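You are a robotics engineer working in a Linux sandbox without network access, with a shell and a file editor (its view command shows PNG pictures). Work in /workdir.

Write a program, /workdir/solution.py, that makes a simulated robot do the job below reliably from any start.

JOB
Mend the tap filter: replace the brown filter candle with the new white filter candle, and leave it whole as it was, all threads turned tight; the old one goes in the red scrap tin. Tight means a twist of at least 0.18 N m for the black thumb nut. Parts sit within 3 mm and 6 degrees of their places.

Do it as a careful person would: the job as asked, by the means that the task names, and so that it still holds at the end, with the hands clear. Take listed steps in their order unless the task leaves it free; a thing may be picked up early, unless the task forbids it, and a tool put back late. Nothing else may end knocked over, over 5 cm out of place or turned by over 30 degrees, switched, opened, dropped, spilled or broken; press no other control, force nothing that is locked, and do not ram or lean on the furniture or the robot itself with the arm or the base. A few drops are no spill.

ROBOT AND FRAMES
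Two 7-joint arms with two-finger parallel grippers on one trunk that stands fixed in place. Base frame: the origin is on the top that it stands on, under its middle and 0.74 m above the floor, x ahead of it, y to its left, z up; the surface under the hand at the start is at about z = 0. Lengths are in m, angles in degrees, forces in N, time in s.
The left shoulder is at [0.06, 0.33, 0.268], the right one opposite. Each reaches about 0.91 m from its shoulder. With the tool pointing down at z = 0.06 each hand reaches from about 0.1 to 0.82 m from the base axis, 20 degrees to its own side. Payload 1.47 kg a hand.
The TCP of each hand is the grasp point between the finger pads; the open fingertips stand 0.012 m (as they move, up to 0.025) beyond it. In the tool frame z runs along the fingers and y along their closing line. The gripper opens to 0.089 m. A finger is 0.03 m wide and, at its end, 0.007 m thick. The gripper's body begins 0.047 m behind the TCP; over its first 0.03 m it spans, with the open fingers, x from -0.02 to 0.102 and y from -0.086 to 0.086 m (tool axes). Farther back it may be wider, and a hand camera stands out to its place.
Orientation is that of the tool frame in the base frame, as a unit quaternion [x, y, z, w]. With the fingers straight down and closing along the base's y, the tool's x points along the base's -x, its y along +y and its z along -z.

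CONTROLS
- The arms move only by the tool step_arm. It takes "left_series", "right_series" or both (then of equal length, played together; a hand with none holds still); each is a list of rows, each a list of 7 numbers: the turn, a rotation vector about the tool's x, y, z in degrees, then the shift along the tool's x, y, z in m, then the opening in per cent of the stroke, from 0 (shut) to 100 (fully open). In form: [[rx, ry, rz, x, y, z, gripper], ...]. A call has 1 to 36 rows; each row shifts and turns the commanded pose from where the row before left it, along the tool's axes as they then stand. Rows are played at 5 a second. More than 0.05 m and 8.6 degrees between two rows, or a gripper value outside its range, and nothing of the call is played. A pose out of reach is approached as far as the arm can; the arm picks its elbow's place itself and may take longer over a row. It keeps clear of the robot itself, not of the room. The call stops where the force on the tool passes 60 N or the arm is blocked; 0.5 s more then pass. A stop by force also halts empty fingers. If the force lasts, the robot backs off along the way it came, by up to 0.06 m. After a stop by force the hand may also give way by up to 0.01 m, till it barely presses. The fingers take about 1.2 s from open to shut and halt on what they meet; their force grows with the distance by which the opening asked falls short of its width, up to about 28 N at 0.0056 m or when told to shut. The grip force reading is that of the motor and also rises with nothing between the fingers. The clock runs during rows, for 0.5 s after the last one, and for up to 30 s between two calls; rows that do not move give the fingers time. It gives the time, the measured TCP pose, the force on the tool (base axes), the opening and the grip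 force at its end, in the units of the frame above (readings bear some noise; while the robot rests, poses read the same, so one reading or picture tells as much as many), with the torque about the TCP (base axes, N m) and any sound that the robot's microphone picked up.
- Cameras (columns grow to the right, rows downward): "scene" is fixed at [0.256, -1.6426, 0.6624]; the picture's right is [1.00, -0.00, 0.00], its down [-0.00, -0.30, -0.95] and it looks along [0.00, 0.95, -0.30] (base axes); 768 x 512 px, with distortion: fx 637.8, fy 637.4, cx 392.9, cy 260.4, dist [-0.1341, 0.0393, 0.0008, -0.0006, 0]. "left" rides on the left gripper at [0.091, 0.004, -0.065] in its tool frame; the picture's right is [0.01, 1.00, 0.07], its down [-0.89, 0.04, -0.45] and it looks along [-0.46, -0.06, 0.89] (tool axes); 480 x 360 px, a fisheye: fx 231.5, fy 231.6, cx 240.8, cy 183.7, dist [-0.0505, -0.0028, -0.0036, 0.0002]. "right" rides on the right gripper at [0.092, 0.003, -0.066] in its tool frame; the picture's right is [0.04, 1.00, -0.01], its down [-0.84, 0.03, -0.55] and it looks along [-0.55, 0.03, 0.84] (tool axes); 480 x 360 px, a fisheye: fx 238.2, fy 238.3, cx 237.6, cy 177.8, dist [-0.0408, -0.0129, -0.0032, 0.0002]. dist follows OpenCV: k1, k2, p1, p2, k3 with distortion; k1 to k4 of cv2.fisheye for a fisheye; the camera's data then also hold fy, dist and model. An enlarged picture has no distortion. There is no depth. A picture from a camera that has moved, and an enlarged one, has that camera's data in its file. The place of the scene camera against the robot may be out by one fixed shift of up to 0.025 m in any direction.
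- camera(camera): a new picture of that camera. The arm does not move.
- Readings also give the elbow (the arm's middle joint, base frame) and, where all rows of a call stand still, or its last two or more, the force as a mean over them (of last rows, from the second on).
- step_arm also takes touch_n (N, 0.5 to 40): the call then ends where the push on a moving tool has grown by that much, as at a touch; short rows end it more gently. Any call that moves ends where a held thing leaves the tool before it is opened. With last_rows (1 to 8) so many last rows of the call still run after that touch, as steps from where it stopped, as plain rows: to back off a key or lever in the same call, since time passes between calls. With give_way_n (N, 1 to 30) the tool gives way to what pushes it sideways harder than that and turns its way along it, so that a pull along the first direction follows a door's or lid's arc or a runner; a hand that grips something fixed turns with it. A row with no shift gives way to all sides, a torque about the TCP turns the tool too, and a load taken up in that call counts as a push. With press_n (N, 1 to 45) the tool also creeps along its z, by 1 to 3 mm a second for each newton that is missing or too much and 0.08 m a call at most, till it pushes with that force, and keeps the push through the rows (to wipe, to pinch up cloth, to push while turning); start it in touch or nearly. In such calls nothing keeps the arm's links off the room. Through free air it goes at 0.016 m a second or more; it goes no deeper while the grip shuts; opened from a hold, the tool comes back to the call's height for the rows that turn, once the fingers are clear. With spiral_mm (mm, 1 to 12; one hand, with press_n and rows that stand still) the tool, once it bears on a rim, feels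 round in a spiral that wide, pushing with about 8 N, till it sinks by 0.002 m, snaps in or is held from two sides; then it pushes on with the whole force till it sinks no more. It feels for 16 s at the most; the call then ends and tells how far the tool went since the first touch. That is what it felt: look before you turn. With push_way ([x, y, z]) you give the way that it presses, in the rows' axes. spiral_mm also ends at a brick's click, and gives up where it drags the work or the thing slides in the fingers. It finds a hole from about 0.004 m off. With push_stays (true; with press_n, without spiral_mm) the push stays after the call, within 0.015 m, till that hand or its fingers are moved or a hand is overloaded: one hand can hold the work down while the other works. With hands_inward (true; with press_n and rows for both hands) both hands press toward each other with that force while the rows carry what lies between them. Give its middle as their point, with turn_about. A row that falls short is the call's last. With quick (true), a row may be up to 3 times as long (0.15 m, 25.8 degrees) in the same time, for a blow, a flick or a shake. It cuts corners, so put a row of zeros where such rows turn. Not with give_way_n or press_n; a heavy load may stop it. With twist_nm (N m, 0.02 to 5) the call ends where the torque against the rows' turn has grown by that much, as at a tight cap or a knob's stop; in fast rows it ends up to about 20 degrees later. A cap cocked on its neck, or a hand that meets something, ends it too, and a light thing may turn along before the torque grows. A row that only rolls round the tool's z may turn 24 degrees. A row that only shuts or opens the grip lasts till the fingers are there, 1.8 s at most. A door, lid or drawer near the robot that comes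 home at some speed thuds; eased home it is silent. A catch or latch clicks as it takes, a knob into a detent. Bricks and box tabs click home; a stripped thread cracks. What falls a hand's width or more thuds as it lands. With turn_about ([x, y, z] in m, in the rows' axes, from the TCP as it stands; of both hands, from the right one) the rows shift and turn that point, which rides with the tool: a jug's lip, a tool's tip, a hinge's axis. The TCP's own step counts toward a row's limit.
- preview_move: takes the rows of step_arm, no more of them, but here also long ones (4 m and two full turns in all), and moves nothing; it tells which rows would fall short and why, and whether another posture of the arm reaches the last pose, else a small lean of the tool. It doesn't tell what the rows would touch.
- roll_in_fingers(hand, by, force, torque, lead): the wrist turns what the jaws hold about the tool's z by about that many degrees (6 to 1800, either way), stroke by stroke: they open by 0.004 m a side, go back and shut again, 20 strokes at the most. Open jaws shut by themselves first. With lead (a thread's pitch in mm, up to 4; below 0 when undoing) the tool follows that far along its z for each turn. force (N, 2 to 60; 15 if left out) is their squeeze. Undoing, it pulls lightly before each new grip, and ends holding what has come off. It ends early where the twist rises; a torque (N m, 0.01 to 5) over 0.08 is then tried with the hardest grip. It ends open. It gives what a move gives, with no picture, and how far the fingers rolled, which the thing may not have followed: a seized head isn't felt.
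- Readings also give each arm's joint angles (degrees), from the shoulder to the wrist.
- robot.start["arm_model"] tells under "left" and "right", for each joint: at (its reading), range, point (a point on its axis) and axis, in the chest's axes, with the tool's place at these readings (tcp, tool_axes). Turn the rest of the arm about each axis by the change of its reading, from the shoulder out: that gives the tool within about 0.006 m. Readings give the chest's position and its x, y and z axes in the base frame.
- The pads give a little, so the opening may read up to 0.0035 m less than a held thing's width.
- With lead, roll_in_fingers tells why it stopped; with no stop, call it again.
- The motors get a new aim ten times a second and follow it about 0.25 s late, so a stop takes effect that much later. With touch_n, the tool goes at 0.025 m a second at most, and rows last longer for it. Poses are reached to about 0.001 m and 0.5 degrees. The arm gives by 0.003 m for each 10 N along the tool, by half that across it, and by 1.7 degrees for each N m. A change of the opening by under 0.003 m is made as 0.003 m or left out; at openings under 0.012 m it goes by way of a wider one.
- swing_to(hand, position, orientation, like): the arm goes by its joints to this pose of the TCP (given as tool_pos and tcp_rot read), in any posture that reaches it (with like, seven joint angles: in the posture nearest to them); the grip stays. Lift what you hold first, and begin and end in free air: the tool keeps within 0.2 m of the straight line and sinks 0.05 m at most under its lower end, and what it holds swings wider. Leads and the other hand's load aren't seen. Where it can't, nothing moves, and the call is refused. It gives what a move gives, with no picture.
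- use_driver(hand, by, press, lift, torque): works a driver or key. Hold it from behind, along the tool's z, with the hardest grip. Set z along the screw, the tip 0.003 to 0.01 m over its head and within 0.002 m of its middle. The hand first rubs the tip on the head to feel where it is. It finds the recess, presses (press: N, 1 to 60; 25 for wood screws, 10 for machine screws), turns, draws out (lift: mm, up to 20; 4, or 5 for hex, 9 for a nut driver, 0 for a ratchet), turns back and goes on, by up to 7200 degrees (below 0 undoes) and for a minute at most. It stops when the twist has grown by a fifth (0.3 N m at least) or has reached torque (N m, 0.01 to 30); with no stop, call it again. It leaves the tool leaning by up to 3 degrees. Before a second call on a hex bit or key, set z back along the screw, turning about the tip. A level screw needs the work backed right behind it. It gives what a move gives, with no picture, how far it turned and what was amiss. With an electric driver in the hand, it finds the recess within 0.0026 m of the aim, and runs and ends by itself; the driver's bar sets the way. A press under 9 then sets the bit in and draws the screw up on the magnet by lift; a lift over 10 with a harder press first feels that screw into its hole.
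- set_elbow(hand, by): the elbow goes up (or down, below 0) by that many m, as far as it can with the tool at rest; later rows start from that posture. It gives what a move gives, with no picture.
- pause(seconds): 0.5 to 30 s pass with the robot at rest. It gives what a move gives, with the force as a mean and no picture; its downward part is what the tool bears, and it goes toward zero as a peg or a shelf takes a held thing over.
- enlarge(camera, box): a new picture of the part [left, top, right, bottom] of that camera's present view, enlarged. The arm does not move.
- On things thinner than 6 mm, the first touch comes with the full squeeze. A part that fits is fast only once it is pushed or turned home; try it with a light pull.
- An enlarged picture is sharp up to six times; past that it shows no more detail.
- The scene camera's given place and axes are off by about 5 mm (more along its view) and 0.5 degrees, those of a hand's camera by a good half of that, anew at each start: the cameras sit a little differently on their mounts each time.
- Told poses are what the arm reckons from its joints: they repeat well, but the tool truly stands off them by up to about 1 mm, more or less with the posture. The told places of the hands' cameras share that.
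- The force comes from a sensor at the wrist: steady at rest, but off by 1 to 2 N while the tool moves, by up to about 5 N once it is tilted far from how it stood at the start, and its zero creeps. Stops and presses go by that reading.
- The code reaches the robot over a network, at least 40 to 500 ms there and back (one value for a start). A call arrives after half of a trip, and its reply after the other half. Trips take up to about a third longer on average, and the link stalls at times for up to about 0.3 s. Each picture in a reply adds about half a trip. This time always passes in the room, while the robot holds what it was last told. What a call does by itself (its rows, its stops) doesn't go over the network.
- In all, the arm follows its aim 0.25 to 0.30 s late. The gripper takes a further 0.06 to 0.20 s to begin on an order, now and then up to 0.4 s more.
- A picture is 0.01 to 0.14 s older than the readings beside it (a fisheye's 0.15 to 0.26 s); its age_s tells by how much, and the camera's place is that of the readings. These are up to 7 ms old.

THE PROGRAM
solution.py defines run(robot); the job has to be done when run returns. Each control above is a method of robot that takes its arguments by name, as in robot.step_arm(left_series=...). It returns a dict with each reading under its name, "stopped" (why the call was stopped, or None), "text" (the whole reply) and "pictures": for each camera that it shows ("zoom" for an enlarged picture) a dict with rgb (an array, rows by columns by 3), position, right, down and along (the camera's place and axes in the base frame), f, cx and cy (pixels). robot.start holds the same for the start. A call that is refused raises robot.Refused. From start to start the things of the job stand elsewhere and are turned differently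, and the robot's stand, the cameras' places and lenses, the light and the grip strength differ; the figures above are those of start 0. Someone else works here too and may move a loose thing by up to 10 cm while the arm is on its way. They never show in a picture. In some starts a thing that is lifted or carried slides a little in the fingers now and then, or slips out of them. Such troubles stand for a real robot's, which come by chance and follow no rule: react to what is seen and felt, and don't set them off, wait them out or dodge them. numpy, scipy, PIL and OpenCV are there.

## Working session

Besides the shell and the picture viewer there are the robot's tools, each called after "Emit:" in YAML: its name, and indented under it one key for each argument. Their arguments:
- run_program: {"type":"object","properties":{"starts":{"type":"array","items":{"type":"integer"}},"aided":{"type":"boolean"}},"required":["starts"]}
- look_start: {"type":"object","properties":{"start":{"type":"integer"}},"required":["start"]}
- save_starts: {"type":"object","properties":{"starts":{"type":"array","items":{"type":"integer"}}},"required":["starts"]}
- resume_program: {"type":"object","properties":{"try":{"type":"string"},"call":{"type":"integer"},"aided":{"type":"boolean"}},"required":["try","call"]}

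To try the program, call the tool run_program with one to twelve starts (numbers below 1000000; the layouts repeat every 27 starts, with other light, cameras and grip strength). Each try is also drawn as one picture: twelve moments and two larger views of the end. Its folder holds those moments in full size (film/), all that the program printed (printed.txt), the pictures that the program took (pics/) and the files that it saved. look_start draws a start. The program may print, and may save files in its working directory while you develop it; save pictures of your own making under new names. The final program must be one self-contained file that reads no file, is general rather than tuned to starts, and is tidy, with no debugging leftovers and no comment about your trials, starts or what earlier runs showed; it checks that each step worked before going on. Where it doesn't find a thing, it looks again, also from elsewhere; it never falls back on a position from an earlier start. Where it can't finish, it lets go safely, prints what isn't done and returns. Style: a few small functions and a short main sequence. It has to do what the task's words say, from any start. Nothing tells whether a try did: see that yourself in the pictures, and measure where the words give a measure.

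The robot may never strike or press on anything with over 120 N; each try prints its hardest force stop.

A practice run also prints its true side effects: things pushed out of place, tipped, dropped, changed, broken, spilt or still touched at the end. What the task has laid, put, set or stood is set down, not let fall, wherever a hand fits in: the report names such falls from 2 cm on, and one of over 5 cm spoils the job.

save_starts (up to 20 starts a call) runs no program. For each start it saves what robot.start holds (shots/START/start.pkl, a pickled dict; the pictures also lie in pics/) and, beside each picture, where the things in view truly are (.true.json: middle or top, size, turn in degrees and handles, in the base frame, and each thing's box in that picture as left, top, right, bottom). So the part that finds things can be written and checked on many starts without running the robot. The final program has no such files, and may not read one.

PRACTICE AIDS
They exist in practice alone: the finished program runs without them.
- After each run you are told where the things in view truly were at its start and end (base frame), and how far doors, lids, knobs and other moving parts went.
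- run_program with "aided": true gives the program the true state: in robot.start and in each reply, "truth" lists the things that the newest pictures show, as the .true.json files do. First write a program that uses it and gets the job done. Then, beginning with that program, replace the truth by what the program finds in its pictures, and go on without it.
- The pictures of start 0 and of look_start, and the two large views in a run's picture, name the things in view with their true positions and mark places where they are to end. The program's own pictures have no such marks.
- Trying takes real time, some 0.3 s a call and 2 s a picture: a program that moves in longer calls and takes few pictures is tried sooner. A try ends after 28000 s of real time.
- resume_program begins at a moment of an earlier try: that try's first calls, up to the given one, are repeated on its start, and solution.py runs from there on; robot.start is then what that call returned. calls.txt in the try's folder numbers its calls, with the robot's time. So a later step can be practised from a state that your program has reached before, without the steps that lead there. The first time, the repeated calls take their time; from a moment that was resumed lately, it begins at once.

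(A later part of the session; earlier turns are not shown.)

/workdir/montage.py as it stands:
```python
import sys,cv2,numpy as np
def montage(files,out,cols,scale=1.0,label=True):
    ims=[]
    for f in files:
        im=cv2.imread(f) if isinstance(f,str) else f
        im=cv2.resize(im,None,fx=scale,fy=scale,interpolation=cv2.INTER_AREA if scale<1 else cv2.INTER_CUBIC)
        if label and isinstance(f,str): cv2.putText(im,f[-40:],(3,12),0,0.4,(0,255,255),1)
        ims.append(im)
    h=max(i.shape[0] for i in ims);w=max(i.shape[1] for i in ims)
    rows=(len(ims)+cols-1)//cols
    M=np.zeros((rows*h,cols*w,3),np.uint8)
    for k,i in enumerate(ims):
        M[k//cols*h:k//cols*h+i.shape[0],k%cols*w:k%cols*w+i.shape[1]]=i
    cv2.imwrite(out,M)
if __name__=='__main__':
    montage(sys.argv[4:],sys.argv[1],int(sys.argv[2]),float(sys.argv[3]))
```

```bash
cd /workdir && cat src/a_geom.py && cat src/z_dev.py && cat src/zz_fault.py && cat mkfault.py | head -60; cat src/zz_tmp.py; cat sub.py; cat lg.sh; cat jstat.py
```

```text
"""Mend the tap filter: take it apart, scrap the brown candle, build it up with the white one.

All parts of the filter are turned shapes on one rod. They are found and measured by laying
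their outlines over the pictures of the hand cameras. Poses are 4 x 4 matrices in the base
frame, lengths are in m and angles in degrees.
"""
from collections import namedtuple
from copy import copy
from functools import cached_property
from itertools import chain, product
from operator import itemgetter

import cv2
import numpy as np
from numpy.linalg import inv, norm
from scipy import ndimage
from scipy.spatial.transform import Rotation

# A shape is a list of drums round one axis. A solid drum hides what lies behind it; of its
# edges, those named are looked for: t(op), b(ottom), s(ides). The true scale is measured.
Drum = namedtuple("Drum", "radius low high edges solid", defaults=("tbs", True))
FOOT = [Drum(.0624, .004, .018), Drum(.052, .018, .031, ""), Drum(.0232, .031, .036, "b"),
        Drum(.004, .037, .170, "s"), Drum(.0032, .170, .172, "t")]
CANDLE = [Drum(.0177, 0, .091), Drum(.0061, 0, .091, "tb", False)]
TUBE = [Drum(.028, 0, .1035, solid=False), Drum(.0239, 0, .1035, solid=False)]
LID = [Drum(.023, 0, .0067, "b"), Drum(.029, .0067, .014), Drum(.0155, .014, .0243),
       Drum(.0049, 0, .0243, "tb", False)]
NUT = [Drum(.01, 0, .0044, "b"), Drum(.0133, .0044, .0153, "bs"), Drum(.0127, .0153, .0163, "t"),
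       Drum(.0051, 0, .0163, "tb", False)]
FOOT_TOP, ROD_TOP = .031, .172

STROKE, CAMERA = .089, np.array([.088, 0, -.07])
ORIGIN, X, Y, UP = np.eye(4)[:, 1:]
first = itemgetter(0)


class Setback(Exception):
    """A step did not work out."""


# ---------------------------------------------------------------- geometry

def pose(position=(0, 0, 0), turn=(0, 0, 0)):
    result = np.eye(4)
    result[:3, :3] = Rotation.from_rotvec(turn, degrees=True).as_matrix()
    result[:3, 3] = position
    return result


def turn_of(frame):
    return Rotation.from_matrix(frame[:3, :3]).as_rotvec(degrees=True)


def part_of(step, share):
    return pose(step[:3, 3] * share, turn_of(step) * share)


def transform(frame, points):
    return points @ frame[:3, :3].T + frame[:3, 3]


def raised(frame, height):
    return pose(UP * height) @ frame


def at_height(frame, height):
    return raised(frame, height - frame[2, 3])


def tool_pose(position, heading, lean=0):
    """Fingers down and leaning toward the heading, with the camera behind them."""
    return pose(position, UP * heading) @ pose(turn=Y * (180 - lean))


def backed(tool):
    """The tool lifted off what it touches and drawn back along its fingers."""
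    return raised(tool, .011) @ pose(UP * -.14)


def bearing(vector):
    return np.degrees(np.arctan2(vector[1], vector[0]))


def heading_of(tool):
    return bearing(tool[:3, 1]) - 90


def tilt_of(axis):
    return np.degrees(np.arccos(np.clip(axis[2], -1, 1)))


def wrapped(angle):
    return (angle + 180) % 360 - 180


def grid(span, step):
    """Points of a square round the origin in the xy plane."""
    line = np.arange(-round(span / step), round(span / step) + 1) * step
    return np.array([(x, y, 0) for x in line for y in line])


def sized(shape, scale, lift=0):
    return [drum._replace(radius=drum.radius * scale, low=drum.low * scale + lift, high=drum.high * scale + lift)
            for drum in shape]


def inside(points, drum):
    x, y, z = np.moveaxis(points, -1, 0)
    return (np.hypot(x, y) < drum.radius - 1e-4) & (z > drum.low) & (z < drum.high)


def fingertip(opening):
    """How far the fingertips stand beyond the TCP; they swing on links of 55 mm."""
    return np.sqrt(.055 ** 2 - (opening / 2 - .009) ** 2) - .030




# ================================================================ DEV ONLY
import pickle as _pk, time as _time, traceback as _tb
_D = dict(calls=0, truth={}, bench=None, n=0, clock=0)
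_NAMES = {'brown candle': 'brown filter candle', 'white candle': 'white filter candle', 'clear tube': 'clear filter tube', 'lid': 'blue filter lid', 'thumb nut': 'black thumb nut'}
def _log(*a):
    with open('log.txt', 'a') as f: print(*a, file=f)
def _mm(v): return (np.array(v) * 1000).round(1).tolist()
class _Robot:
    def __init__(s, r):
        s.r, s.start, s.Refused = r, r.start, r.Refused
        s.note(r.start)
    def note(s, rep):
        for t in rep.get('truth') or []:
            o = _D['truth'].get(t['name'])
            if 'centre' in t and o and (norm(np.subtract(o['centre'], t['centre'])) > .0025 or abs(o.get('tilt', 0) - t.get('tilt', 0)) > 1 or ('foot' in t['name'] and abs(o['yaw'] - t['yaw']) > 1)):
                _log('  T', t['name'], o['centre'], '->', t['centre'], 'yaw', t.get('yaw'), 'tilt', t.get('tilt'))
            _D['truth'][t['name']] = t
    def __getattr__(s, name):
        def call(**kw):
            try: rep = getattr(s.r, name)(**kw)
            except s.r.Refused as e:
                _log('!! REFUSED', name, e); raise
            _D['calls'] += 1; _D['clock'] = rep.get('clock', _D['clock'])
            if name in ('step_arm', 'swing_to', 'roll_in_fingers'):
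                k = kw.get('hand') or ('left' if 'left_series' in kw else 'right')
                tool = pose(rep[k + '_tool_pos'], Rotation.from_quat(rep[k + '_tcp_rot']).as_rotvec(degrees=True))
                o = {a: b for a, b in kw.items() if a in ('touch_n', 'twist_nm', 'press_n', 'spiral_mm')}
                ex = [l[:150] for l in rep['text'].split('\n') if not l.startswith(('left_', 'right_', 'chest', 'clock', 'right joints', 'left joints', 'stopped in', 'stops so'))]
                _log('   c%d' % _D['calls'], 't%.0f' % rep['clock'], k[0], name[:5], len(kw.get(k + '_series', [])), *o.items(), rep[k + '_tool_pos'], 'h%.0f l%.1f' % (heading_of(tool), 180 - tilt_of(tool[:3, 2])), 'F', rep[k + '_force'], 'Tz', rep[k + '_wrist_torque'][2], 'w', rep[k + '_grip_width'], 'j', np.round(rep[k + '_joint angles']).astype(int).tolist(), ('STOP ' + rep['stopped'][11:90]) if rep['stopped'] else '', *(['EXTRA'] + ex if ex else []))
            if name in ('camera', 'enlarge'): s.note(rep)
            return rep
        return call
def _pack(v):
    if hasattr(v, '_id'): return dict(ref=v._id, in_front=v.in_front)
    v._id = _D['ids'] = _D.get('ids', 0) + 1
    p = dict(v.picture); p['rgb'] = cv2.imencode('.jpg', p['rgb'], [cv2.IMWRITE_JPEG_QUALITY, 97, cv2.IMWRITE_JPEG_SAMPLING_FACTOR, cv2.IMWRITE_JPEG_SAMPLING_FACTOR_444])[1]
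    return dict(picture=p, tool=v.tool, opening=v.opening, camera=v.camera, in_front=v.in_front, id=v._id)
def _dump(kind, **kw):
    _D['n'] += 1
    with open('data.pkl', 'ab') as f: _pk.dump(dict(kind=kind, n=_D['n'], call=_D['calls'], truth=dict(_D['truth']), ctx=_D.get('ctx'), **kw), f)
    return _D['n']
_fit, _search = fit, search
def fit(views, shape, frame, *a, **kw):
    r = _fit(views, shape, frame, *a, **kw)
    n = _dump('fit', views=[_pack(v) for v in views], shape=[tuple(d) for d in shape], frame=frame, a=a, kw=kw, result=tuple(r))
    _log('  fit#%d' % n, 'support %.2f' % r.support, 'moved', _mm((r.frame - frame)[:3, 3]), *(['scale %.4f' % r.scale, 'cam', _mm(r.correction[:3, 3]), turn_of(r.correction).round(2)] if 'camera' in kw else []))
    return r
def search(views, shape, frames, shifts, *a):
    r = _search(views, shape, frames, shifts, *a)
    if a and len(shifts) > 100: return r
    n = _dump('search', views=[_pack(v) for v in views], shape=[tuple(d) for d in shape], frames=np.array(frames, 'f'), shifts=shifts.astype('f'), result=r)
    _log('  search#%d' % n, len(frames), 'score %.2f' % r[0], _mm(r[1][:3, 3]))
    return r
def _cmp(part, frame):
    t = _D['truth'].get(_NAMES[part.name])
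    return ('err', _mm(transform(frame, UP * part.height / 2) - t['centre']), 'tilt %.1f' % tilt_of(frame[:3, 2]), 'true', t['tilt']) if t else ()
def _cmpfoot(b):
    t = _D['truth'].get('blue filter foot')
    return ('err', _mm(b.foot[:3, 3] - [*t['centre'][:2], t['foot_top_z'][0]]), 'scale %.3f true %.3f' % (b.scale, sum(t['size']) / .472)) if t else (_mm(b.foot[:3, 3]), '%.3f' % b.scale)
def _wrap(owner, name, after=None, head=False):
    f = owner[name] if isinstance(owner, dict) else getattr(owner, name)
    def g(*a, **kw):
        tag = ' '.join([name] + [getattr(x, 'name', None) or getattr(x, 'side', '') for x in a if isinstance(x, (Part, Hand))])
        if head: _log('#' * head, tag, 'c%d t%.0f' % (_D['calls'], _D['clock']))
        old = _D.get('ctx'); _D['ctx'] = tag + ''.join(' ' + x.load.name for x in a if isinstance(x, Hand) and x.load)
        try: r = f(*a, **kw)
        finally: _D['ctx'] = old
        if after: _log(' =', tag, *after(r, *a))
        return r
    g.__name__, g.__doc__ = f.__name__, f.__doc__
    if isinstance(owner, dict): owner[name] = g
    else: setattr(owner, name, g)
_G = globals()
_wrap(_G, 'measure', lambda r, b, *a: _cmpfoot(b))
_wrap(_G, 'touch_table', lambda r, b, *a: _cmpfoot(b), 2)
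_wrap(_G, 'survey', lambda r, b: (*_cmpfoot(b), *_cmp(b.new, b.new.frame), b.tin.round(3), _D['truth'].get('scrap', {}).get('top')), 2)
_wrap(_G, 'locate_filter', lambda r, b, *a: _cmpfoot(b)[:2])
_wrap(_G, 'locate', lambda r, b, h, p: () if p in b.stack else _cmp(p, p.frame))
_wrap(_G, 'seek', lambda r, b, p: ('stack' * (p in b.stack), *_cmp(p, b.frame_of(p))), 1)
_wrap(_G, 'check_hold', lambda r, h, *a: (h.load.name, 'hold', _mm((h.hold - h.load.hold())[:3, 3]), 'axis', np.degrees(h.hold[:2, 2]).round(1), *_cmp(h.load, h.tool @ h.hold)))
_wrap(_G, 'lower', lambda r, *a: ['%.1f' % (r * 1000)])
_wrap(_G, 'find_tin', lambda r, *a: [r if r is None else r.round(3)])
_wrap(_G, 'take', lambda r, *a: [r.side, 'lean %.0f' % (180 - tilt_of(r.hold[:3, 2]))])
for _n in 'unscrew tighten check_filter take_off scrap put_on'.split(): _wrap(_G, _n, head=2)
for _n in 'hand_over park thread_on steady let_go'.split(): _wrap(_G, _n, head=1)
_print = print
def print(*a, **kw):
    if 'file' not in kw: _log('!!', *a, 'c%d' % _D['calls'])
    _print(*a, **kw)
_persist = persist
def persist(bench, step, *things):
    state = {k: v for k, v in vars(bench).items() if k in ('foot', 'scale', 'tin', 'board', 'free', 'tall')}
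    state.update(parts=[dict(vars(p), shape=[tuple(d) for d in p.shape]) for p in bench.parts], stack=[bench.parts.index(p) for p in bench.stack],
                 hands={k: {a: getattr(h, a) for a in ('aim', 'opening', 'resting', 'correction')} for k, h in bench.hands.items()})
    _dump('state', state=state, step=step.__name__)
    return _persist(bench, step, *things)
_run = run
def run(robot):
    t = _time.time()
    try: _run(_Robot(robot))
    except Exception as e:
        _log('!! CRASH', _tb.format_exc()); print('CRASH', repr(e))
    _log('END real %.0f s cpu %.0f' % (_time.time() - t, _time.process_time()))
_PLAN = {(0.39, -0.01, 0.38): (24, ['drop put_on clear tube', 'drop put_on lid', 'drop put_on thumb nut']), (0.31, 0.24, 0.43): (23, ['drop take_off clear tube', 'drop scrap brown candle', 'drop put_on clear tube']), (0.46, 0.02, 0.31): (6, ['drop take_off thumb nut', 'drop put_on thumb nut']), (0.35, 0.31, 0.35): (13, ['drop take_off thumb nut']), (0.46, -0.03, 0.34): (15, ['drop take_off thumb nut', 'drop put_on thumb nut']), (0.37, 0.11, 0.39): (16, ['drop take_off thumb nut', 'drop put_on thumb nut'])}

_run2, _persist2, _seek2 = run, persist, seek
def run(robot):
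    s, _D['faults'] = _PLAN.get(tuple(round(x, 2) for x in robot.start['left_tool_pos']), (0, []))
    _D['rng'] = np.random.default_rng(s + 0); _log('PLAN', _D['faults'])
    class R:
        def __getattr__(self, n): return getattr(robot, n)
        def step_arm(self, **kw):
            k = 'left' if 'left_series' in kw else 'right'; rows = kw[k + '_series']; h = _D['bench'].hands[k]
            tag = h.load and 'drop %s %s' % (_D['step'], h.load.name)
            names = [f.name for f in _tb.extract_stack()]
            if tag in _D['faults'] and 'hover' in names and 'travel' in names and len(rows) > 4:
                _D['faults'].remove(tag); n = int(_D['rng'].integers(2, len(rows) - 2))
                rows = [r[:6] + [min(100, r[6] + 35) if i >= n else r[6]] for i, r in enumerate(rows[:n + 3])]
                rep = dict(robot.step_arm(**{k + '_series': rows})); _log('!! INJECT', tag, rep[k + '_tool_pos'])
                rep[k + '_grip_width'] = h.opening; rep['stopped'] = 'injected drop........'
                return rep
            return robot.step_arm(**kw)
    _run2(R())
def persist(bench, step, *parts):
    _D['bench'], _D['step'] = bench, step.__name__
    here = ' '.join([step.__name__] + [p.name for p in parts])
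    for what in ('foot', 'tin', 'part'):
        if 'move %s %s' % (what, here) in _D['faults']:
            at = {'foot': bench.foot[:3, 3], 'tin': bench.tin, 'part': parts and parts[0].frame is not None and parts[0].frame[:3, 3]}[what]
            ways = [transform(pose(turn=UP * a), X * .09) for a in _D['rng'].uniform(0, 360, 12)]
            way = max(ways, key=lambda w: distance_to(bench.tall | cells_near(ORIGIN, .1) | cells_near(bench.new.middle if what == 'foot' else bench.foot[:3, 3], .05))[cell_of(at + w)])
            at += way; _log('!! INJECT move', what, here, way.round(3))
    return _persist2(bench, step, *parts)
def seek(bench, part):
    look, kept = bench.look_round, []
    bench.look_round = lambda *a: (kept.append(v) or v for v in look(*a))
    place = part.middle
    try: _seek2(bench, part)
    finally:
        del bench.look_round
        if len(kept) >= 4:
            t = _D['truth'].get(_NAMES[part.name], dict(centre=[0,0,0],tilt=0))
            _log('!! SOUGHT', part.name, '#%d' % _dump('seek', views=[_pack(v) for v in kept[:4]], part=bench.parts.index(part), place=place), 'true', t['centre'], 'tilt', t['tilt'], 'from place %.3f foot %.3f tin %.3f' % tuple(norm((np.array(t['centre']) - x)[:2]) for x in (place, bench.foot[:3, 3], bench.tin)))
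import pickle,sys
def write(plan):
    keys={tuple(round(x,2) for x in pickle.load(open(f'shots/{s}/start.pkl','rb'))['left_tool_pos']):(s,v) for s,v in plan.items()}
    open('src/zz_fault.py','w').write('_PLAN = %r\n'%keys+'''
_run2, _persist2, _seek2 = run, persist, seek
def run(robot):
    s, _D['faults'] = _PLAN.get(tuple(round(x, 2) for x in robot.start['left_tool_pos']), (0, []))
    _D['rng'] = np.random.default_rng(s + %d); _log('PLAN', _D['faults'])
    class R:
        def __getattr__(self, n): return getattr(robot, n)
        def step_arm(self, **kw):
            k = 'left' if 'left_series' in kw else 'right'; rows = kw[k + '_series']; h = _D['bench'].hands[k]
            tag = h.load and 'drop %%s %%s' %% (_D['step'], h.load.name)
            names = [f.name for f in _tb.extract_stack()]
            if tag in _D['faults'] and 'hover' in names and 'travel' in names and len(rows) > 4:
                _D['faults'].remove(tag); n = int(_D['rng'].integers(2, len(rows) - 2))
                rows = [r[:6] + [min(100, r[6] + 35) if i >= n else r[6]] for i, r in enumerate(rows[:n + 3])]
                rep = dict(robot.step_arm(**{k + '_series': rows})); _log('!! INJECT', tag, rep[k + '_tool_pos'])
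                rep[k + '_grip_width'] = h.opening; rep['stopped'] = 'injected drop........'
                return rep
            return robot.step_arm(**kw)
    _run2(R())
def persist(bench, step, *parts):
    _D['bench'], _D['step'] = bench, step.__name__
    here = ' '.join([step.__name__] + [p.name for p in parts])
    for what in ('foot', 'tin', 'part'):
        if 'move %%s %%s' %% (what, here) in _D['faults']:
            at = {'foot': bench.foot[:3, 3], 'tin': bench.tin, 'part': parts and parts[0].frame is not None and parts[0].frame[:3, 3]}[what]
            ways = [transform(pose(turn=UP * a), X * .09) for a in _D['rng'].uniform(0, 360, 12)]
            way = max(ways, key=lambda w: distance_to(bench.tall | cells_near(ORIGIN, .1) | cells_near(bench.new.middle if what == 'foot' else bench.foot[:3, 3], .05))[cell_of(at + w)])
            at += way; _log('!! INJECT move', what, here, way.round(3))
    return _persist2(bench, step, *parts)
def seek(bench, part):
    look, kept = bench.look_round, []
    bench.look_round = lambda *a: (kept.append(v) or v for v in look(*a))
    place = part.middle
    try: _seek2(bench, part)
    finally:
        del bench.look_round
        if len(kept) >= 4:
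            t = _D['truth'].get(_NAMES[part.name], dict(centre=[0,0,0],tilt=0))
            _log('!! SOUGHT', part.name, '#%%d' %% _dump('seek', views=[_pack(v) for v in kept[:4]], part=bench.parts.index(part), place=place), 'true', t['centre'], 'tilt', t['tilt'], 'from place %%.3f foot %%.3f tin %%.3f' %% tuple(norm((np.array(t['centre']) - x)[:2]) for x in (place, bench.foot[:3, 3], bench.tin)))
'''%int(sys.argv[1] if len(sys.argv)>1 else 0))
DROPS=['drop scrap brown candle','drop put_on white candle','drop put_on clear tube','drop put_on lid','drop put_on thumb nut']
MOVES=['move foot unscrew','move tin scrap brown candle','move part put_on white candle','move part put_on clear tube','move foot put_on lid']
if __name__=='__main__':
    N,L,C='drop take_off thumb nut','drop take_off lid','drop take_off clear tube'
    b,w,c,l,n=DROPS
    write({24:[c,l,n],23:[C,b,c],6:[N,n],13:[N],15:[N,n],16:[N,n]})
_take_off, _put_on_rod, _tighten = take_off, put_on_rod, tighten
def take_off(bench, part):
    _take_off(bench, part)
    if part is bench.tube:
        _dump('round', views=[_pack(v) for v in bench.look_round(bench.hand_for(part.middle), part.middle + (.03, .03, 0))])
def _after(bench, hand):
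    hand.look()
    _dump('seated', views=[_pack(hand.close_up(bench.filter_shape(), bench.foot))], foot=bench.foot, scale=bench.scale, stack=len(bench.stack))
def put_on_rod(bench, hand):
    _put_on_rod(bench, hand); _after(bench, hand)
def tighten(bench):
    _tighten(bench); _after(bench, bench.hand_for(bench.foot[:3, 3]))
def sub(f,a,b,n=1):
    s=open(f).read(); assert s.count(a)==n,(f,a,s.count(a)); open(f,'w').write(s.replace(a,b))
def redef(f,name,new,indent=''):
    import re
    s=open(f).read()
    m=re.search(r'^%sdef %s\(.*?(?=\n\n%s\S|\n\n\n\S|\n*\Z)'%(indent,name,indent or '\n'),s,re.S|re.M); assert m,name
    open(f,'w').write(s[:m.start()]+new.strip('\n')+s[m.end():])
#!/bin/bash
# lg.sh dir from to : compact log between call numbers
awk -v a=$2 -v b=$3 '{ if (match($0,/^   c[0-9]+/)) c=substr($0,5,RLENGTH-4)+0; if (c>=a && c<=b) print }' runs/$1/log.txt | grep -v 'search#' | sed -E "s/ j \[[^]]*\]//; s/ step_//; s/\('([a-z])[a-z_]*', ([0-9.]+)\)/\1\2/g; s/, / /g; s/STOP row ([0-9]+) \([a-z]+ hand\):/STOP\1/; s/the force on the tool changed.*/touch/; s/^ +//" | cut -c1-${4:-170}
import glob,re,sys,numpy as np
for f in sorted(sum((glob.glob(f'runs/{p}*/log.txt') for p in sys.argv[1:]),[])):
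    out=[]; cur=None; J={'l':[],'r':[]}
    for l in open(f):
        if l.startswith('## ') and 'measure' not in l: cur=[0]; out.append(cur)
        m=re.match(r' +c\d+ t\d+ (.) .* j \[([^\]]*)\]',l)
        if m and cur: j=[int(x) for x in m[2].split(',')]; cur.append(j[2]); J[m[1]].append(j)
    print(f[5:-8].replace('_start','.'),*[max(c,key=abs) for c in out],'|',*['%s j1 %d..%d j2<%d'%(k,*np.array(v)[:,0][[np.array(v)[:,0].argmin(),np.array(v)[:,0].argmax()]],np.array(v)[:,1].max()) for k,v in J.items()])
```

```bash
cd /workdir && ls runs | tail -14; grep -n "Setback" runs/014_start6/printed.txt | head -30
```

```text
013_start7
013_start9
014_start10
014_start13
014_start15
014_start16
014_start23
014_start24
014_start30
014_start38
014_start39
014_start46
014_start52
014_start6
1:Setback: the thumb nut left the fingers.
2:Setback: the thumb nut left the fingers.
3:Setback: the thumb nut was not found.
4:Setback: the right hand did not get where it was sent.
5:Setback: the right hand did not get where it was sent.
6:Setback: the right hand did not get where it was sent.
7:Setback: the right hand did not get where it was sent.
8:Setback: the right hand did not get where it was sent.
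9:Setback: the right hand did not get where it was sent.
10:Setback: the right hand did not get where it was sent.
11:Setback: the right hand did not get where it was sent.
```

```bash
cd /workdir && grep -n '!!' runs/014_start6/log.txt | cut -c1-160 | head -14; n=$(grep -n 'did not get where' runs/014_start6/log.txt | head -1 | cut -d: -f1); sed -n "$((n-8)),$((n+16))p" runs/014_start6/log.txt | grep -v "fit#\|search#" | cut -c1-330
```

```text
105:!! INJECT drop take_off thumb nut [0.2799, -0.1001, 0.1398]
107:!! Setback: the thumb nut left the fingers. c102
374:!! SOUGHT thumb nut #260 true [0.33, -0.187, 0.0] tilt 0 from place 0.100 foot 0.182 tin 0.129
670:!! INJECT drop put_on thumb nut [0.238, -0.0862, 0.2022]
672:!! Setback: the thumb nut left the fingers. c329
934:!! SOUGHT thumb nut #603 true [0.295, -0.207, 0.003] tilt 49 from place 0.133 foot 0.178 tin 0.112
935:!! Setback: the thumb nut was not found. c362
1073:!! SOUGHT thumb nut #726 true [0.295, -0.207, 0.003] tilt 49 from place 0.133 foot 0.178 tin 0.112
1074:!! Setback: the right hand did not get where it was sent. c382
1211:!! SOUGHT thumb nut #849 true [0.295, -0.207, 0.003] tilt 49 from place 0.133 foot 0.179 tin 0.112
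1212:!! Setback: the right hand did not get where it was sent. c401
1350:!! SOUGHT thumb nut #972 true [0.295, -0.207, 0.003] tilt 49 from place 0.133 foot 0.179 tin 0.112
1351:!! Setback: the right hand did not get where it was sent. c421
1488:!! SOUGHT thumb nut #1095 true [0.295, -0.207, 0.003] tilt 49 from place 0.133 foot 0.178 tin 0.112
   c380 t700 r step_ 36 [0.0092, -0.091, 0.2387] h-71 l0.3 F [-0.7, -0.3, 0.0] Tz 0.0 w 0.0887 j [69, -54, 25, 153, 20, 79, -29]  EXTRA right hand out of reach, approached as far as the arm can: row 24 (row 24: the arm would meet the robot's body; short by 0.043 m and 2.0 degrees)
   c381 t701 r step_ 3 [0.0095, -0.0911, 0.2381] h-70 l0.2 F [-0.8, -0.5, -0.3] Tz 0.0 w 0.0887 j [69, -53, 25, 153, 20, 79, -29]  EXTRA right hand out of reach, approached as far as the arm can: row 1 (row 1: the arm would meet the robot's body; short by 0.006 m and 7.0 degrees)
   c382 t707 r step_ 23 [0.1508, -0.005, 0.2075] h-226 l0.3 F [-0.3, -0.6, -0.2] Tz 0.0 w 0.0887 j [23, -36, 45, 143, 27, 67, 96] 
!! SOUGHT thumb nut #726 true [0.295, -0.207, 0.003] tilt 49 from place 0.133 foot 0.178 tin 0.112
!! Setback: the right hand did not get where it was sent. c382
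# let_go c382 t707
   c383 t708 r step_ 1 [0.1509, -0.0049, 0.2076] h-226 l0.3 F [-0.4, -0.6, -0.1] Tz 0.01 w 0.0887 j [23, -36, 45, 143, 27, 67, 96] 
   c384 t708 r step_ 2 [0.1511, -0.0052, 0.2473] h-226 l0.4 F [-0.7, -0.3, -0.4] Tz 0.0 w 0.0887 j [23, -38, 42, 138, 26, 74, 96] 
   c385 t711 r step_ 7 [0.1918, -0.0834, 0.3686] h-237 l0.3 F [-0.6, -0.2, -0.1] Tz 0.0 w 0.0887 j [18, -45, 26, 126, 18, 95, 97] 
   c386 t714 r swing 0 [0.2712, -0.6935, 0.3677] h-240 l0.2 F [-0.7, -0.3, -0.7] Tz -0.01 w 0.0887 j [-41, -11, -16, 105, -3, 85, 3] 
# seek thumb nut c386 t714
 = measure right hand err [0.5, -0.4, 0.1] scale 0.971 true 0.972
   c387 t717 r swing 0 [0.1907, -0.0814, 0.3684] h3 l0.3 F [-0.6, -0.5, -0.1] Tz 0.0 w 0.0887 j [71, -38, -5, 126, -3, 91, -116] 
   c388 t720 r step_ 7 [0.1498, -0.0048, 0.2624] h14 l0.4 F [-0.6, -0.5, -0.1] Tz 0.0 w 0.0887 j [76, -27, -2, 137, 0, 70, -119] 
   c391 t725 r step_ 12 [0.1502, -0.0053, 0.2014] h-65 l25.2 F [-0.5, -0.5, -0.3] Tz -0.03 w 0.0887 j [66, -37, 0, 160, 28, 44, -67] 
   c394 t729 r step_ 12 [0.1501, -0.0048, 0.2078] h-146 l10.2 F [-0.3, -0.3, -0.2] Tz 0.0 w 0.0887 j [37, -21, 31, 137, 17, 71, 24] 
   c397 t734 r step_ 12 [0.1505, -0.0047, 0.2073] h-226 l0.3 F [-0.5, -0.4, -0.1] Tz 0.0 w 0.0887 j [23, -36, 45, 143, 27, 67, 96] 
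```

```bash
cd /workdir && python3 jstat.py 014; grep -E '^(##|   c)' runs/014_start23/log.txt | awk '/^## tighten/{f=1} f' | head -24 | sed -E 's/ F \[[^]]*\] Tz [^ ]*//; s/, / /g' | cut -c1-140
```

```text
014.10 22 -7 49 18 7 24 13 28 15 33 33 50 -16 | l j1 -42..62 j2<34 r j1 -54..39 j2<11
014.13 -34 -18 -51 -35 24 23 35 18 -40 -24 -18 -14 -8 -16 -16 | l j1 -43..84 j2<41 r j1 -42..89 j2<38
014.15 30 41 49 52 43 51 | l j1 -42..70 j2<40 r j1 -94..39 j2<10
014.16 -23 46 65 114 58 46 29 32 19 20 -6 -46 -5 52 21 | l j1 -61..67 j2<45 r j1 -42..69 j2<39
014.23 31 -17 17 -16 20 61 -15 54 31 44 64 122 118 124 146 29 21 | l j1 -90..64 j2<72 r j1 -42..59 j2<46
014.24 31 -4 -48 -50 6 -32 -28 16 51 | l j1 -42..125 j2<36 r j1 -112..52 j2<5
014.30 -34 16 61 -22 20 26 66 144 144 140 140 147 142 | l j1 -42..68 j2<9 r j1 -75..64 j2<82
014.38 -43 13 60 -16 -11 4 -13 49 17 -16 -12 44 -16 | l j1 -42..71 j2<30 r j1 -42..80 j2<23
014.39 -20 -13 113 43 -30 -30 -23 -37 -24 -12 -27 113 42 | l j1 -42..82 j2<22 r j1 -52..39 j2<-4
014.46 29 14 51 -16 8 19 7 32 12 13 11 42 -16 | l j1 -42..61 j2<32 r j1 -56..41 j2<13
014.52 -35 2 -34 18 28 25 39 30 18 27 14 41 28 | l j1 -42..67 j2<28 r j1 -42..65 j2<53
014.6 -32 18 62 41 67 47 26 24 64 36 23 68 | l j1 -43..80 j2<32 r j1 -43..105 j2<20
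## tighten c493 t926
   c494 t927 l step_ 3 [0.3793 0.0879 0.2182] h-150 l0.2 w 0.0452 j [-80 24 124 131 -22 64 85] 
   c498 t931 r swing 0 [0.3338 -0.2686 0.3682] h-214 l0.0 w 0.0548 j [-1 -38 9 126 6 91 40] 
   c499 t936 r step_ 13 [0.334 -0.0522 0.1714] h-197 l39.8 w 0.0 j [38 -25 5 161 70 22 -2] 
   c503 t941 r step_ 12 [0.3603 0.035 0.0647] h-197 l39.8 w 0.0 j [45 11 7 139 119 15 -48] 
   c504 t942 r step_ 1 [0.3605 0.0349 0.0647] h-197 l39.8 w 0.0 j [45 11 7 139 119 15 -48] 
   c505 t944 r step_ 13 ('touch_n' 4) [0.3608 0.0344 0.0531] h-197 l39.8 w 0.0 j [45 13 6 138 122 16 -52] STOP row 8 (right hand): the force
   c506 t946 r step_ 6 ('press_n' 20) [0.361 0.0345 0.0529] h-197 l40.5 w 0.0 j [45 13 6 138 123 16 -53] 
   c507 t947 l step_ 1 [0.3794 0.0881 0.2183] h-150 l0.3 w 0.0452 j [-80 24 124 131 -22 64 85] 
   c508 t950 l step_ 8 ('touch_n' 4) [0.3793 0.0883 0.1819] h-150 l0.3 w 0.0452 j [-78 21 119 135 -22 58 85] 
   c509 t951 l step_ 1 [0.3792 0.0882 0.1821] h-150 l0.3 w 0.0332 j [-78 21 119 135 -22 58 85] 
   c510 t952 l step_ 3 [0.3795 0.0883 0.1828] h-89 l0.3 w 0.0332 j [-90 16 129 135 -15 56 140] 
   c511 t954 l step_ 1 [0.3802 0.088 0.1822] h-90 l0.3 w 0.0252 j [-90 16 129 135 -15 56 139] 
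   c512 t955 l step_ 1 [0.3803 0.088 0.1821] h-90 l0.2 w 0.0252 j [-89 16 129 135 -15 56 139] 
   c513 t958 l step_ 13 ('twist_nm' 0.12) [0.3811 0.0895 0.1804] h-17 l0.5 w 0.0252 j [-51 64 108 131 -59 86 -115] STOP row 13 (left hand): 
   c514 t959 l step_ 1 [0.3801 0.089 0.1802] h-17 l0.5 w 0.034 j [-51 64 108 131 -59 86 -114]  EXTRA heard: thud thud hardest press of base 
   c515 t962 l step_ 8 [0.3801 0.0889 0.1824] h-193 l0.5 w 0.034 j [-71 27 114 134 -29 60 48]  EXTRA hardest press of base trunk or arm so f
   c516 t963 l step_ 1 [0.3802 0.0894 0.1828] h-193 l0.5 w 0.0256 j [-71 27 114 134 -29 60 47]  EXTRA hardest press of base trunk or arm so 
   c517 t964 l step_ 1 [0.3802 0.0894 0.1828] h-193 l0.5 w 0.0256 j [-72 27 114 134 -29 60 48]  EXTRA hardest press of base trunk or arm so 
   c518 t972 l step_ 36 ('twist_nm' 0.3) [0.3807 0.09 0.1823] h-262 l0.5 w 0.0256 j [-61 42 108 133 -43 69 -12]  EXTRA hardest press of base
   c519 t973 l step_ 1 [0.3797 0.0898 0.1825] h-263 l0.5 w 0.0332 j [-61 42 108 133 -43 69 -12]  EXTRA hardest press of base trunk or arm so
   c520 t975 l step_ 7 [0.3801 0.0893 0.1821] h-106 l0.6 w 0.0332 j [-87 17 127 135 -17 56 125]  EXTRA hardest press of base trunk or arm so
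   c521 t977 l step_ 1 [0.3805 0.0891 0.1822] h-106 l0.6 w 0.026 j [-87 17 127 135 -17 56 125]  EXTRA hardest press of base trunk or arm so 
   c522 t978 l step_ 1 [0.3806 0.0891 0.1822] h-106 l0.6 w 0.026 j [-87 17 127 135 -17 56 125]  EXTRA hardest press of base trunk or arm so 
```

```bash
cd /workdir && grep -E '^(##|   c)' runs/014_start39/log.txt | awk '/^## unscrew/{f=1} /^## take_off/{f=0} f' | sed -E 's/ F \[[^]]*\] Tz [^ ]*//; s/, / /g' | awk 'NR<12 || NR%4==0' | cut -c1-130 | head -30; echo;  grep -E '^(##|   c)' runs/014_start30/log.txt | awk '/^## scrap/{f=1} /^## put_on clear/{f=0} f' | sed -E 's/ F \[[^]]*\] Tz [^ ]*//; s/, / /g' | grep -v "step_ [1-3] " | cut -c1-130 | head -16
```

```text
## unscrew c25 t53
   c26 t59 l step_ 27 [0.3508 0.0759 0.2658] h-100 l0.2 w 0.0889 j [34 -18 6 128 2 69 119] 
   c30 t64 l step_ 12 [0.351 0.0757 0.205] h-181 l25.1 w 0.0889 j [43 -26 5 152 -26 39 65] 
   c34 t69 l step_ 12 [0.3516 0.0757 0.2099] h-261 l9.9 w 0.0889 j [64 -9 -18 128 -9 69 -32] 
   c38 t74 l step_ 12 [0.3513 0.0755 0.2095] h19 l0.1 w 0.0889 j [74 -17 -31 135 -10 60 -111] 
   c42 t79 l step_ 7 [0.3552 0.0787 0.2052] h60 l0.1 w 0.0443 j [70 -16 -28 136 -9 59 -72] 
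   c46 t82 r swing 0 [0.3286 -0.2515 0.3675] h-119 l0.1 w 0.0889 j [23 -38 -5 127 -3 91 -41] 
   c47 t88 r step_ 15 [0.2361 -0.0034 0.166] h-56 l40.1 w 0.0 j [33 -37 39 171 -14 6 -38] 
   c51 t92 r step_ 12 [0.3113 0.0479 0.0584] h-56 l39.9 w 0.0 j [-49 -36 110 157 -20 -26 -29] 
   c52 t93 r step_ 1 [0.3111 0.0477 0.0587] h-56 l39.9 w 0.0 j [-49 -36 110 157 -20 -26 -29] 
   c53 t96 r step_ 13 ('touch_n' 4) [0.31 0.0477 0.0456] h-56 l39.9 w 0.0 j [-52 -38 113 156 -19 -28 -27] STOP row 9 (right hand):
   c54 t98 r step_ 6 ('press_n' 20) [0.3099 0.0477 0.0455] h-56 l40.6 w 0.0 j [-51 -40 113 156 -18 -29 -27] 
   c58 t104 l step_ 4 [0.3546 0.0782 0.1705] h-12 l0.2 w 0.0324 j [79 -15 -38 139 -11 53 -143] 
   c62 t111 l step_ 1 [0.3553 0.0793 0.1715] h-72 l0.3 w 0.0324 j [46 -12 -5 139 -2 53 150] 
   c66 t120 l step_ 1 [0.3555 0.0793 0.1725] h-66 l0.1 w 0.0328 j [42 -12 -1 139 0 53 155] 
   c70 t129 l step_ 1 [0.3555 0.0795 0.1738] h-66 l0.1 w 0.0324 j [42 -12 -2 139 -1 53 155] 
   c74 t138 l step_ 1 [0.3554 0.0793 0.1752] h-66 l0.2 w 0.0331 j [42 -12 -2 139 0 53 155] 
   c78 t148 l step_ 1 [0.356 0.0795 0.1764] h-66 l0.1 w 0.0328 j [43 -12 -3 138 -1 53 155] 
   c82 t157 l step_ 1 [0.3549 0.0792 0.1772] h-66 l0.1 w 0.0324 j [43 -12 -2 139 0 53 155] 
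   c86 t167 l step_ 1 [0.3554 0.0797 0.1777] h-66 l0.2 w 0.0324 j [42 -12 -2 139 0 53 155] 
   c90 t180 l step_ 23 ('touch_n' 6) [0.3551 0.079 0.2074] h-66 l0.4 w 0.0248 j [42 -14 -1 136 -1 59 155] 

## scrap brown candle c149 t279
   c150 t282 r step_ 9 [0.1781 -0.0449 0.2173] h-45 l34.8 w 0.0548 j [42 -34 2 154 40 67 -110] 
   c157 t292 r step_ 18 ('touch_n' 4) [0.1776 -0.0442 0.1257] h-45 l34.9 w 0.0467 j [46 -22 2 161 49 51 -122] 
   c159 t297 r step_ 14 [0.1778 -0.044 0.2765] h-45 l34.9 w 0.0351 j [42 -38 1 147 37 75 -104] 
   c160 t301 r step_ 17 [0.2054 -0.2588 0.1336] h-30 l35.2 w 0.0351 j [26 -34 -26 163 7 77 -146] 
   c166 t307 r step_ 7 [0.1948 -0.2138 0.2681] h-31 l0.2 w 0.0351 j [30 -64 6 155 6 90 -116] 
   c169 t317 r step_ 32 [0.203 -0.2421 0.1437] h-270 l34.8 w 0.0351 j [2 -54 57 162 15 80 119] 
   c176 t324 r step_ 7 ('touch_n' 4) [0.2032 -0.2436 0.102] h-270 l34.8 w 0.0351 j [-1 -48 64 165 18 71 122] 
   c177 t326 r step_ 12 ('touch_n' 4) [0.2033 -0.2429 0.0928] h-270 l34.8 w 0.0351 j [-2 -47 66 165 19 69 123] STOP row 7 (right h
## put_on white candle c182 t330
   c183 t336 r step_ 22 [0.2335 0.2159 0.1437] h-180 l0.4 w 0.0548 j [-69 -33 132 98 28 62 55] 
   c188 t342 r step_ 9 ('touch_n' 4) [0.2383 0.2144 0.1031] h-180 l0.3 w 0.0467 j [-70 -37 134 100 31 57 52] 
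   c190 t345 r step_ 4 [0.2387 0.2145 0.1376] h-180 l0.3 w 0.0348 j [-69 -34 132 98 28 60 54] 
   c191 t349 r step_ 17 [0.1706 -0.0369 0.2956] h-165 l0.1 w 0.0343 j [-60 43 144 134 -24 84 80] 
   c197 t356 r step_ 13 ('touch_n' 5) [0.1697 -0.0369 0.2525] h-165 l0.0 w 0.0343 j [-62 43 141 141 -26 77 80] 
   c199 t362 r step_ 23 ('touch_n' 4) [0.1699 -0.0371 0.1397] h-165 l0.0 w 0.0343 j [-61 35 130 154 -32 55 80] 
```

```bash
cd /workdir && cp -r src src_014 && cat t23.py t24.py dev.py; grep -h "SOUGHT" runs/014_start{24,15}/log.txt | cut -c1-150 | sort -u -k6,12 | head
```

```text
from dev import *
import os
def cases():
    seen={}
    for run in sorted(os.listdir('runs')):
        if not run.startswith(('012','013','014')): continue
        R=records(run); st=None; last=None
        for r in R:
            if r['kind']=='state': st=r['state']
            if r['kind']=='fit' and len(r['views'])==4: last=r
            if r['kind']=='seek':
                name=st['parts'][r['part']]['name']; T=r['truth'][NAMES[name]]
                k=(run,name,tuple(np.round(T['centre'],2)))
                seen[k]=seen.get(k,0)+1
                if seen[k]>(3 if name=='thumb nut' or name=='clear tube' else 1): continue
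                yield run,r,st,last,T
if __name__=='__main__':
    pickle.dump(list(cases()),open('v/cases.pkl','wb'))
from dev import *
from multiprocessing import Pool
C=pickle.load(open('v/cases.pkl','rb'))
def one(i):
    run,r,st,last,T=C[i]
    b=bench_of(st); p=b.parts[r['part']]; p.frame=pose(r['place']-UP*p.height/2)
    if p in b.stack: b.stack.remove(p)
    views=[unpack(v) for v in r['views']]; cl=[unpack(v) for v in last['views']]
    mid=lambda f:transform(f,UP*p.height/2)
    s=f"{run[9:]:>2} #{r['n']} {p.name[:5]} t{T['tilt']}"
    m=mid(last['frame'])
    if sys.argv[1]=='1':
        f=likeliest_pose(b,p,r['place']+grid(.16,.04),views,views)
        s+=f" 1: {norm(mid(f.frame)-T['centre'])*1000:.0f}mm t{tilt_of(f.frame[:3,2]):.0f} (was {norm(m-T['centre'])*1000:.0f})"
    else:
        f=likeliest_pose(b,p,[m],views,cl)
        s+=f" 2: {norm(mid(f.frame)-T['centre'])*1000:.0f}mm t{tilt_of(f.frame[:3,2]):.0f} s{f.support:.2f}"
    return s
with Pool(2) as P:
    out=P.map(one,[i for i in range(len(C)) if len(sys.argv)<3 or sys.argv[2] in C[i][2]['parts'][C[i][1]['part']]['name']])
print(' | '.join(out))
import json, glob, pickle, time, sys
exec(''.join(open(f).read() for f in sorted(glob.glob('/workdir/src/[a-y]_*.py'))))
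from montage import montage
def load(f):
    d=json.load(open(f.replace('.png','.json')))
    d={k:(np.array(v) if isinstance(v,list) else v) for k,v in d.items()}
    d['rgb']=cv2.imread(f)[:,:,::-1].copy(); return d
def fake_view(p, opening=0.089, corr=np.eye(4)):
    v=View(p,np.eye(4),opening,corr)
    m=pose((0.091,0.003,-0.065)); m[:3,:3]=np.transpose([[0,1,0],[-.866,0,-.5],[-.5,0,.866]])
    v.tool=v.camera@inv(m); return v
def sc(shape,s,z=0,edges=None): return [Drum(d.radius*s,(d.low+z)*s,(d.high+z)*s,d.edges if edges is None else edges,d.solid) for d in shape]
def draw(view,shape,frame,size=1,nudge=np.eye(4),k=1):
    im=cv2.resize(view.picture['rgb'][:,:,::-1],None,fx=k,fy=k,interpolation=cv2.INTER_CUBIC)
    p,_=outline(shape,frame,view,.0015)
    for u in view.project(transform(frame,p*size),nudge):
        u=np.round((u+.5)*k-.5).astype(int); cv2.circle(im,tuple(int(x) for x in np.clip(u,-9,9999)),1,(0,255,0),-1)
    return im
def records(run):
    out=[]
    with open(f'/workdir/runs/{run}/data.pkl','rb') as f:
        while True:
            try: out.append(pickle.load(f))
            except EOFError: break
    ids={}
    for r in out:
        for i,v in enumerate(r.get('views',[])):
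            if 'id' in v: ids[v['id']]=v
            if 'ref' in v: r['views'][i]=dict(ids[v['ref']],in_front=v['in_front'])
    return out
def unpack(v):
    p=dict(v['picture']); p['rgb']=cv2.imdecode(p['rgb'],1)
    w=View(p,v['tool'],v['opening'],np.eye(4),v.get('in_front',())); w.told=w.camera; w.camera=v['camera']; return w
def mm(v): return (np.array(v)*1000).round(1)
class _Rob:
    Refused=KeyError; start=pickle.load(open('/workdir/shots/1/start.pkl','rb'))
def bench_of(st):
    b=Bench(_Rob)
    for k in ('foot','scale','tin','board','free','tall'): setattr(b,k,st[k])
    for p,d in zip(b.parts,st['parts']):
        p.rescale(st['scale']); p.frame=d['frame']; p.seat=d['seat']
    b.stack=[b.parts[i] for i in st['stack']]
    return b
NAMES={'brown candle':'brown filter candle','white candle':'white filter candle','clear tube':'clear filter tube','lid':'blue filter lid','thumb nut':'black thumb nut'}
!! SOUGHT thumb nut #174 true [0.312, -0.508, 0.012] tilt 49 from place 0.051 foot 0.171 tin 0.254
!! SOUGHT clear tube #302 true [0.38, -0.401, 0.056] tilt 91 from place 0.079 foot 0.181 tin 0.070
```

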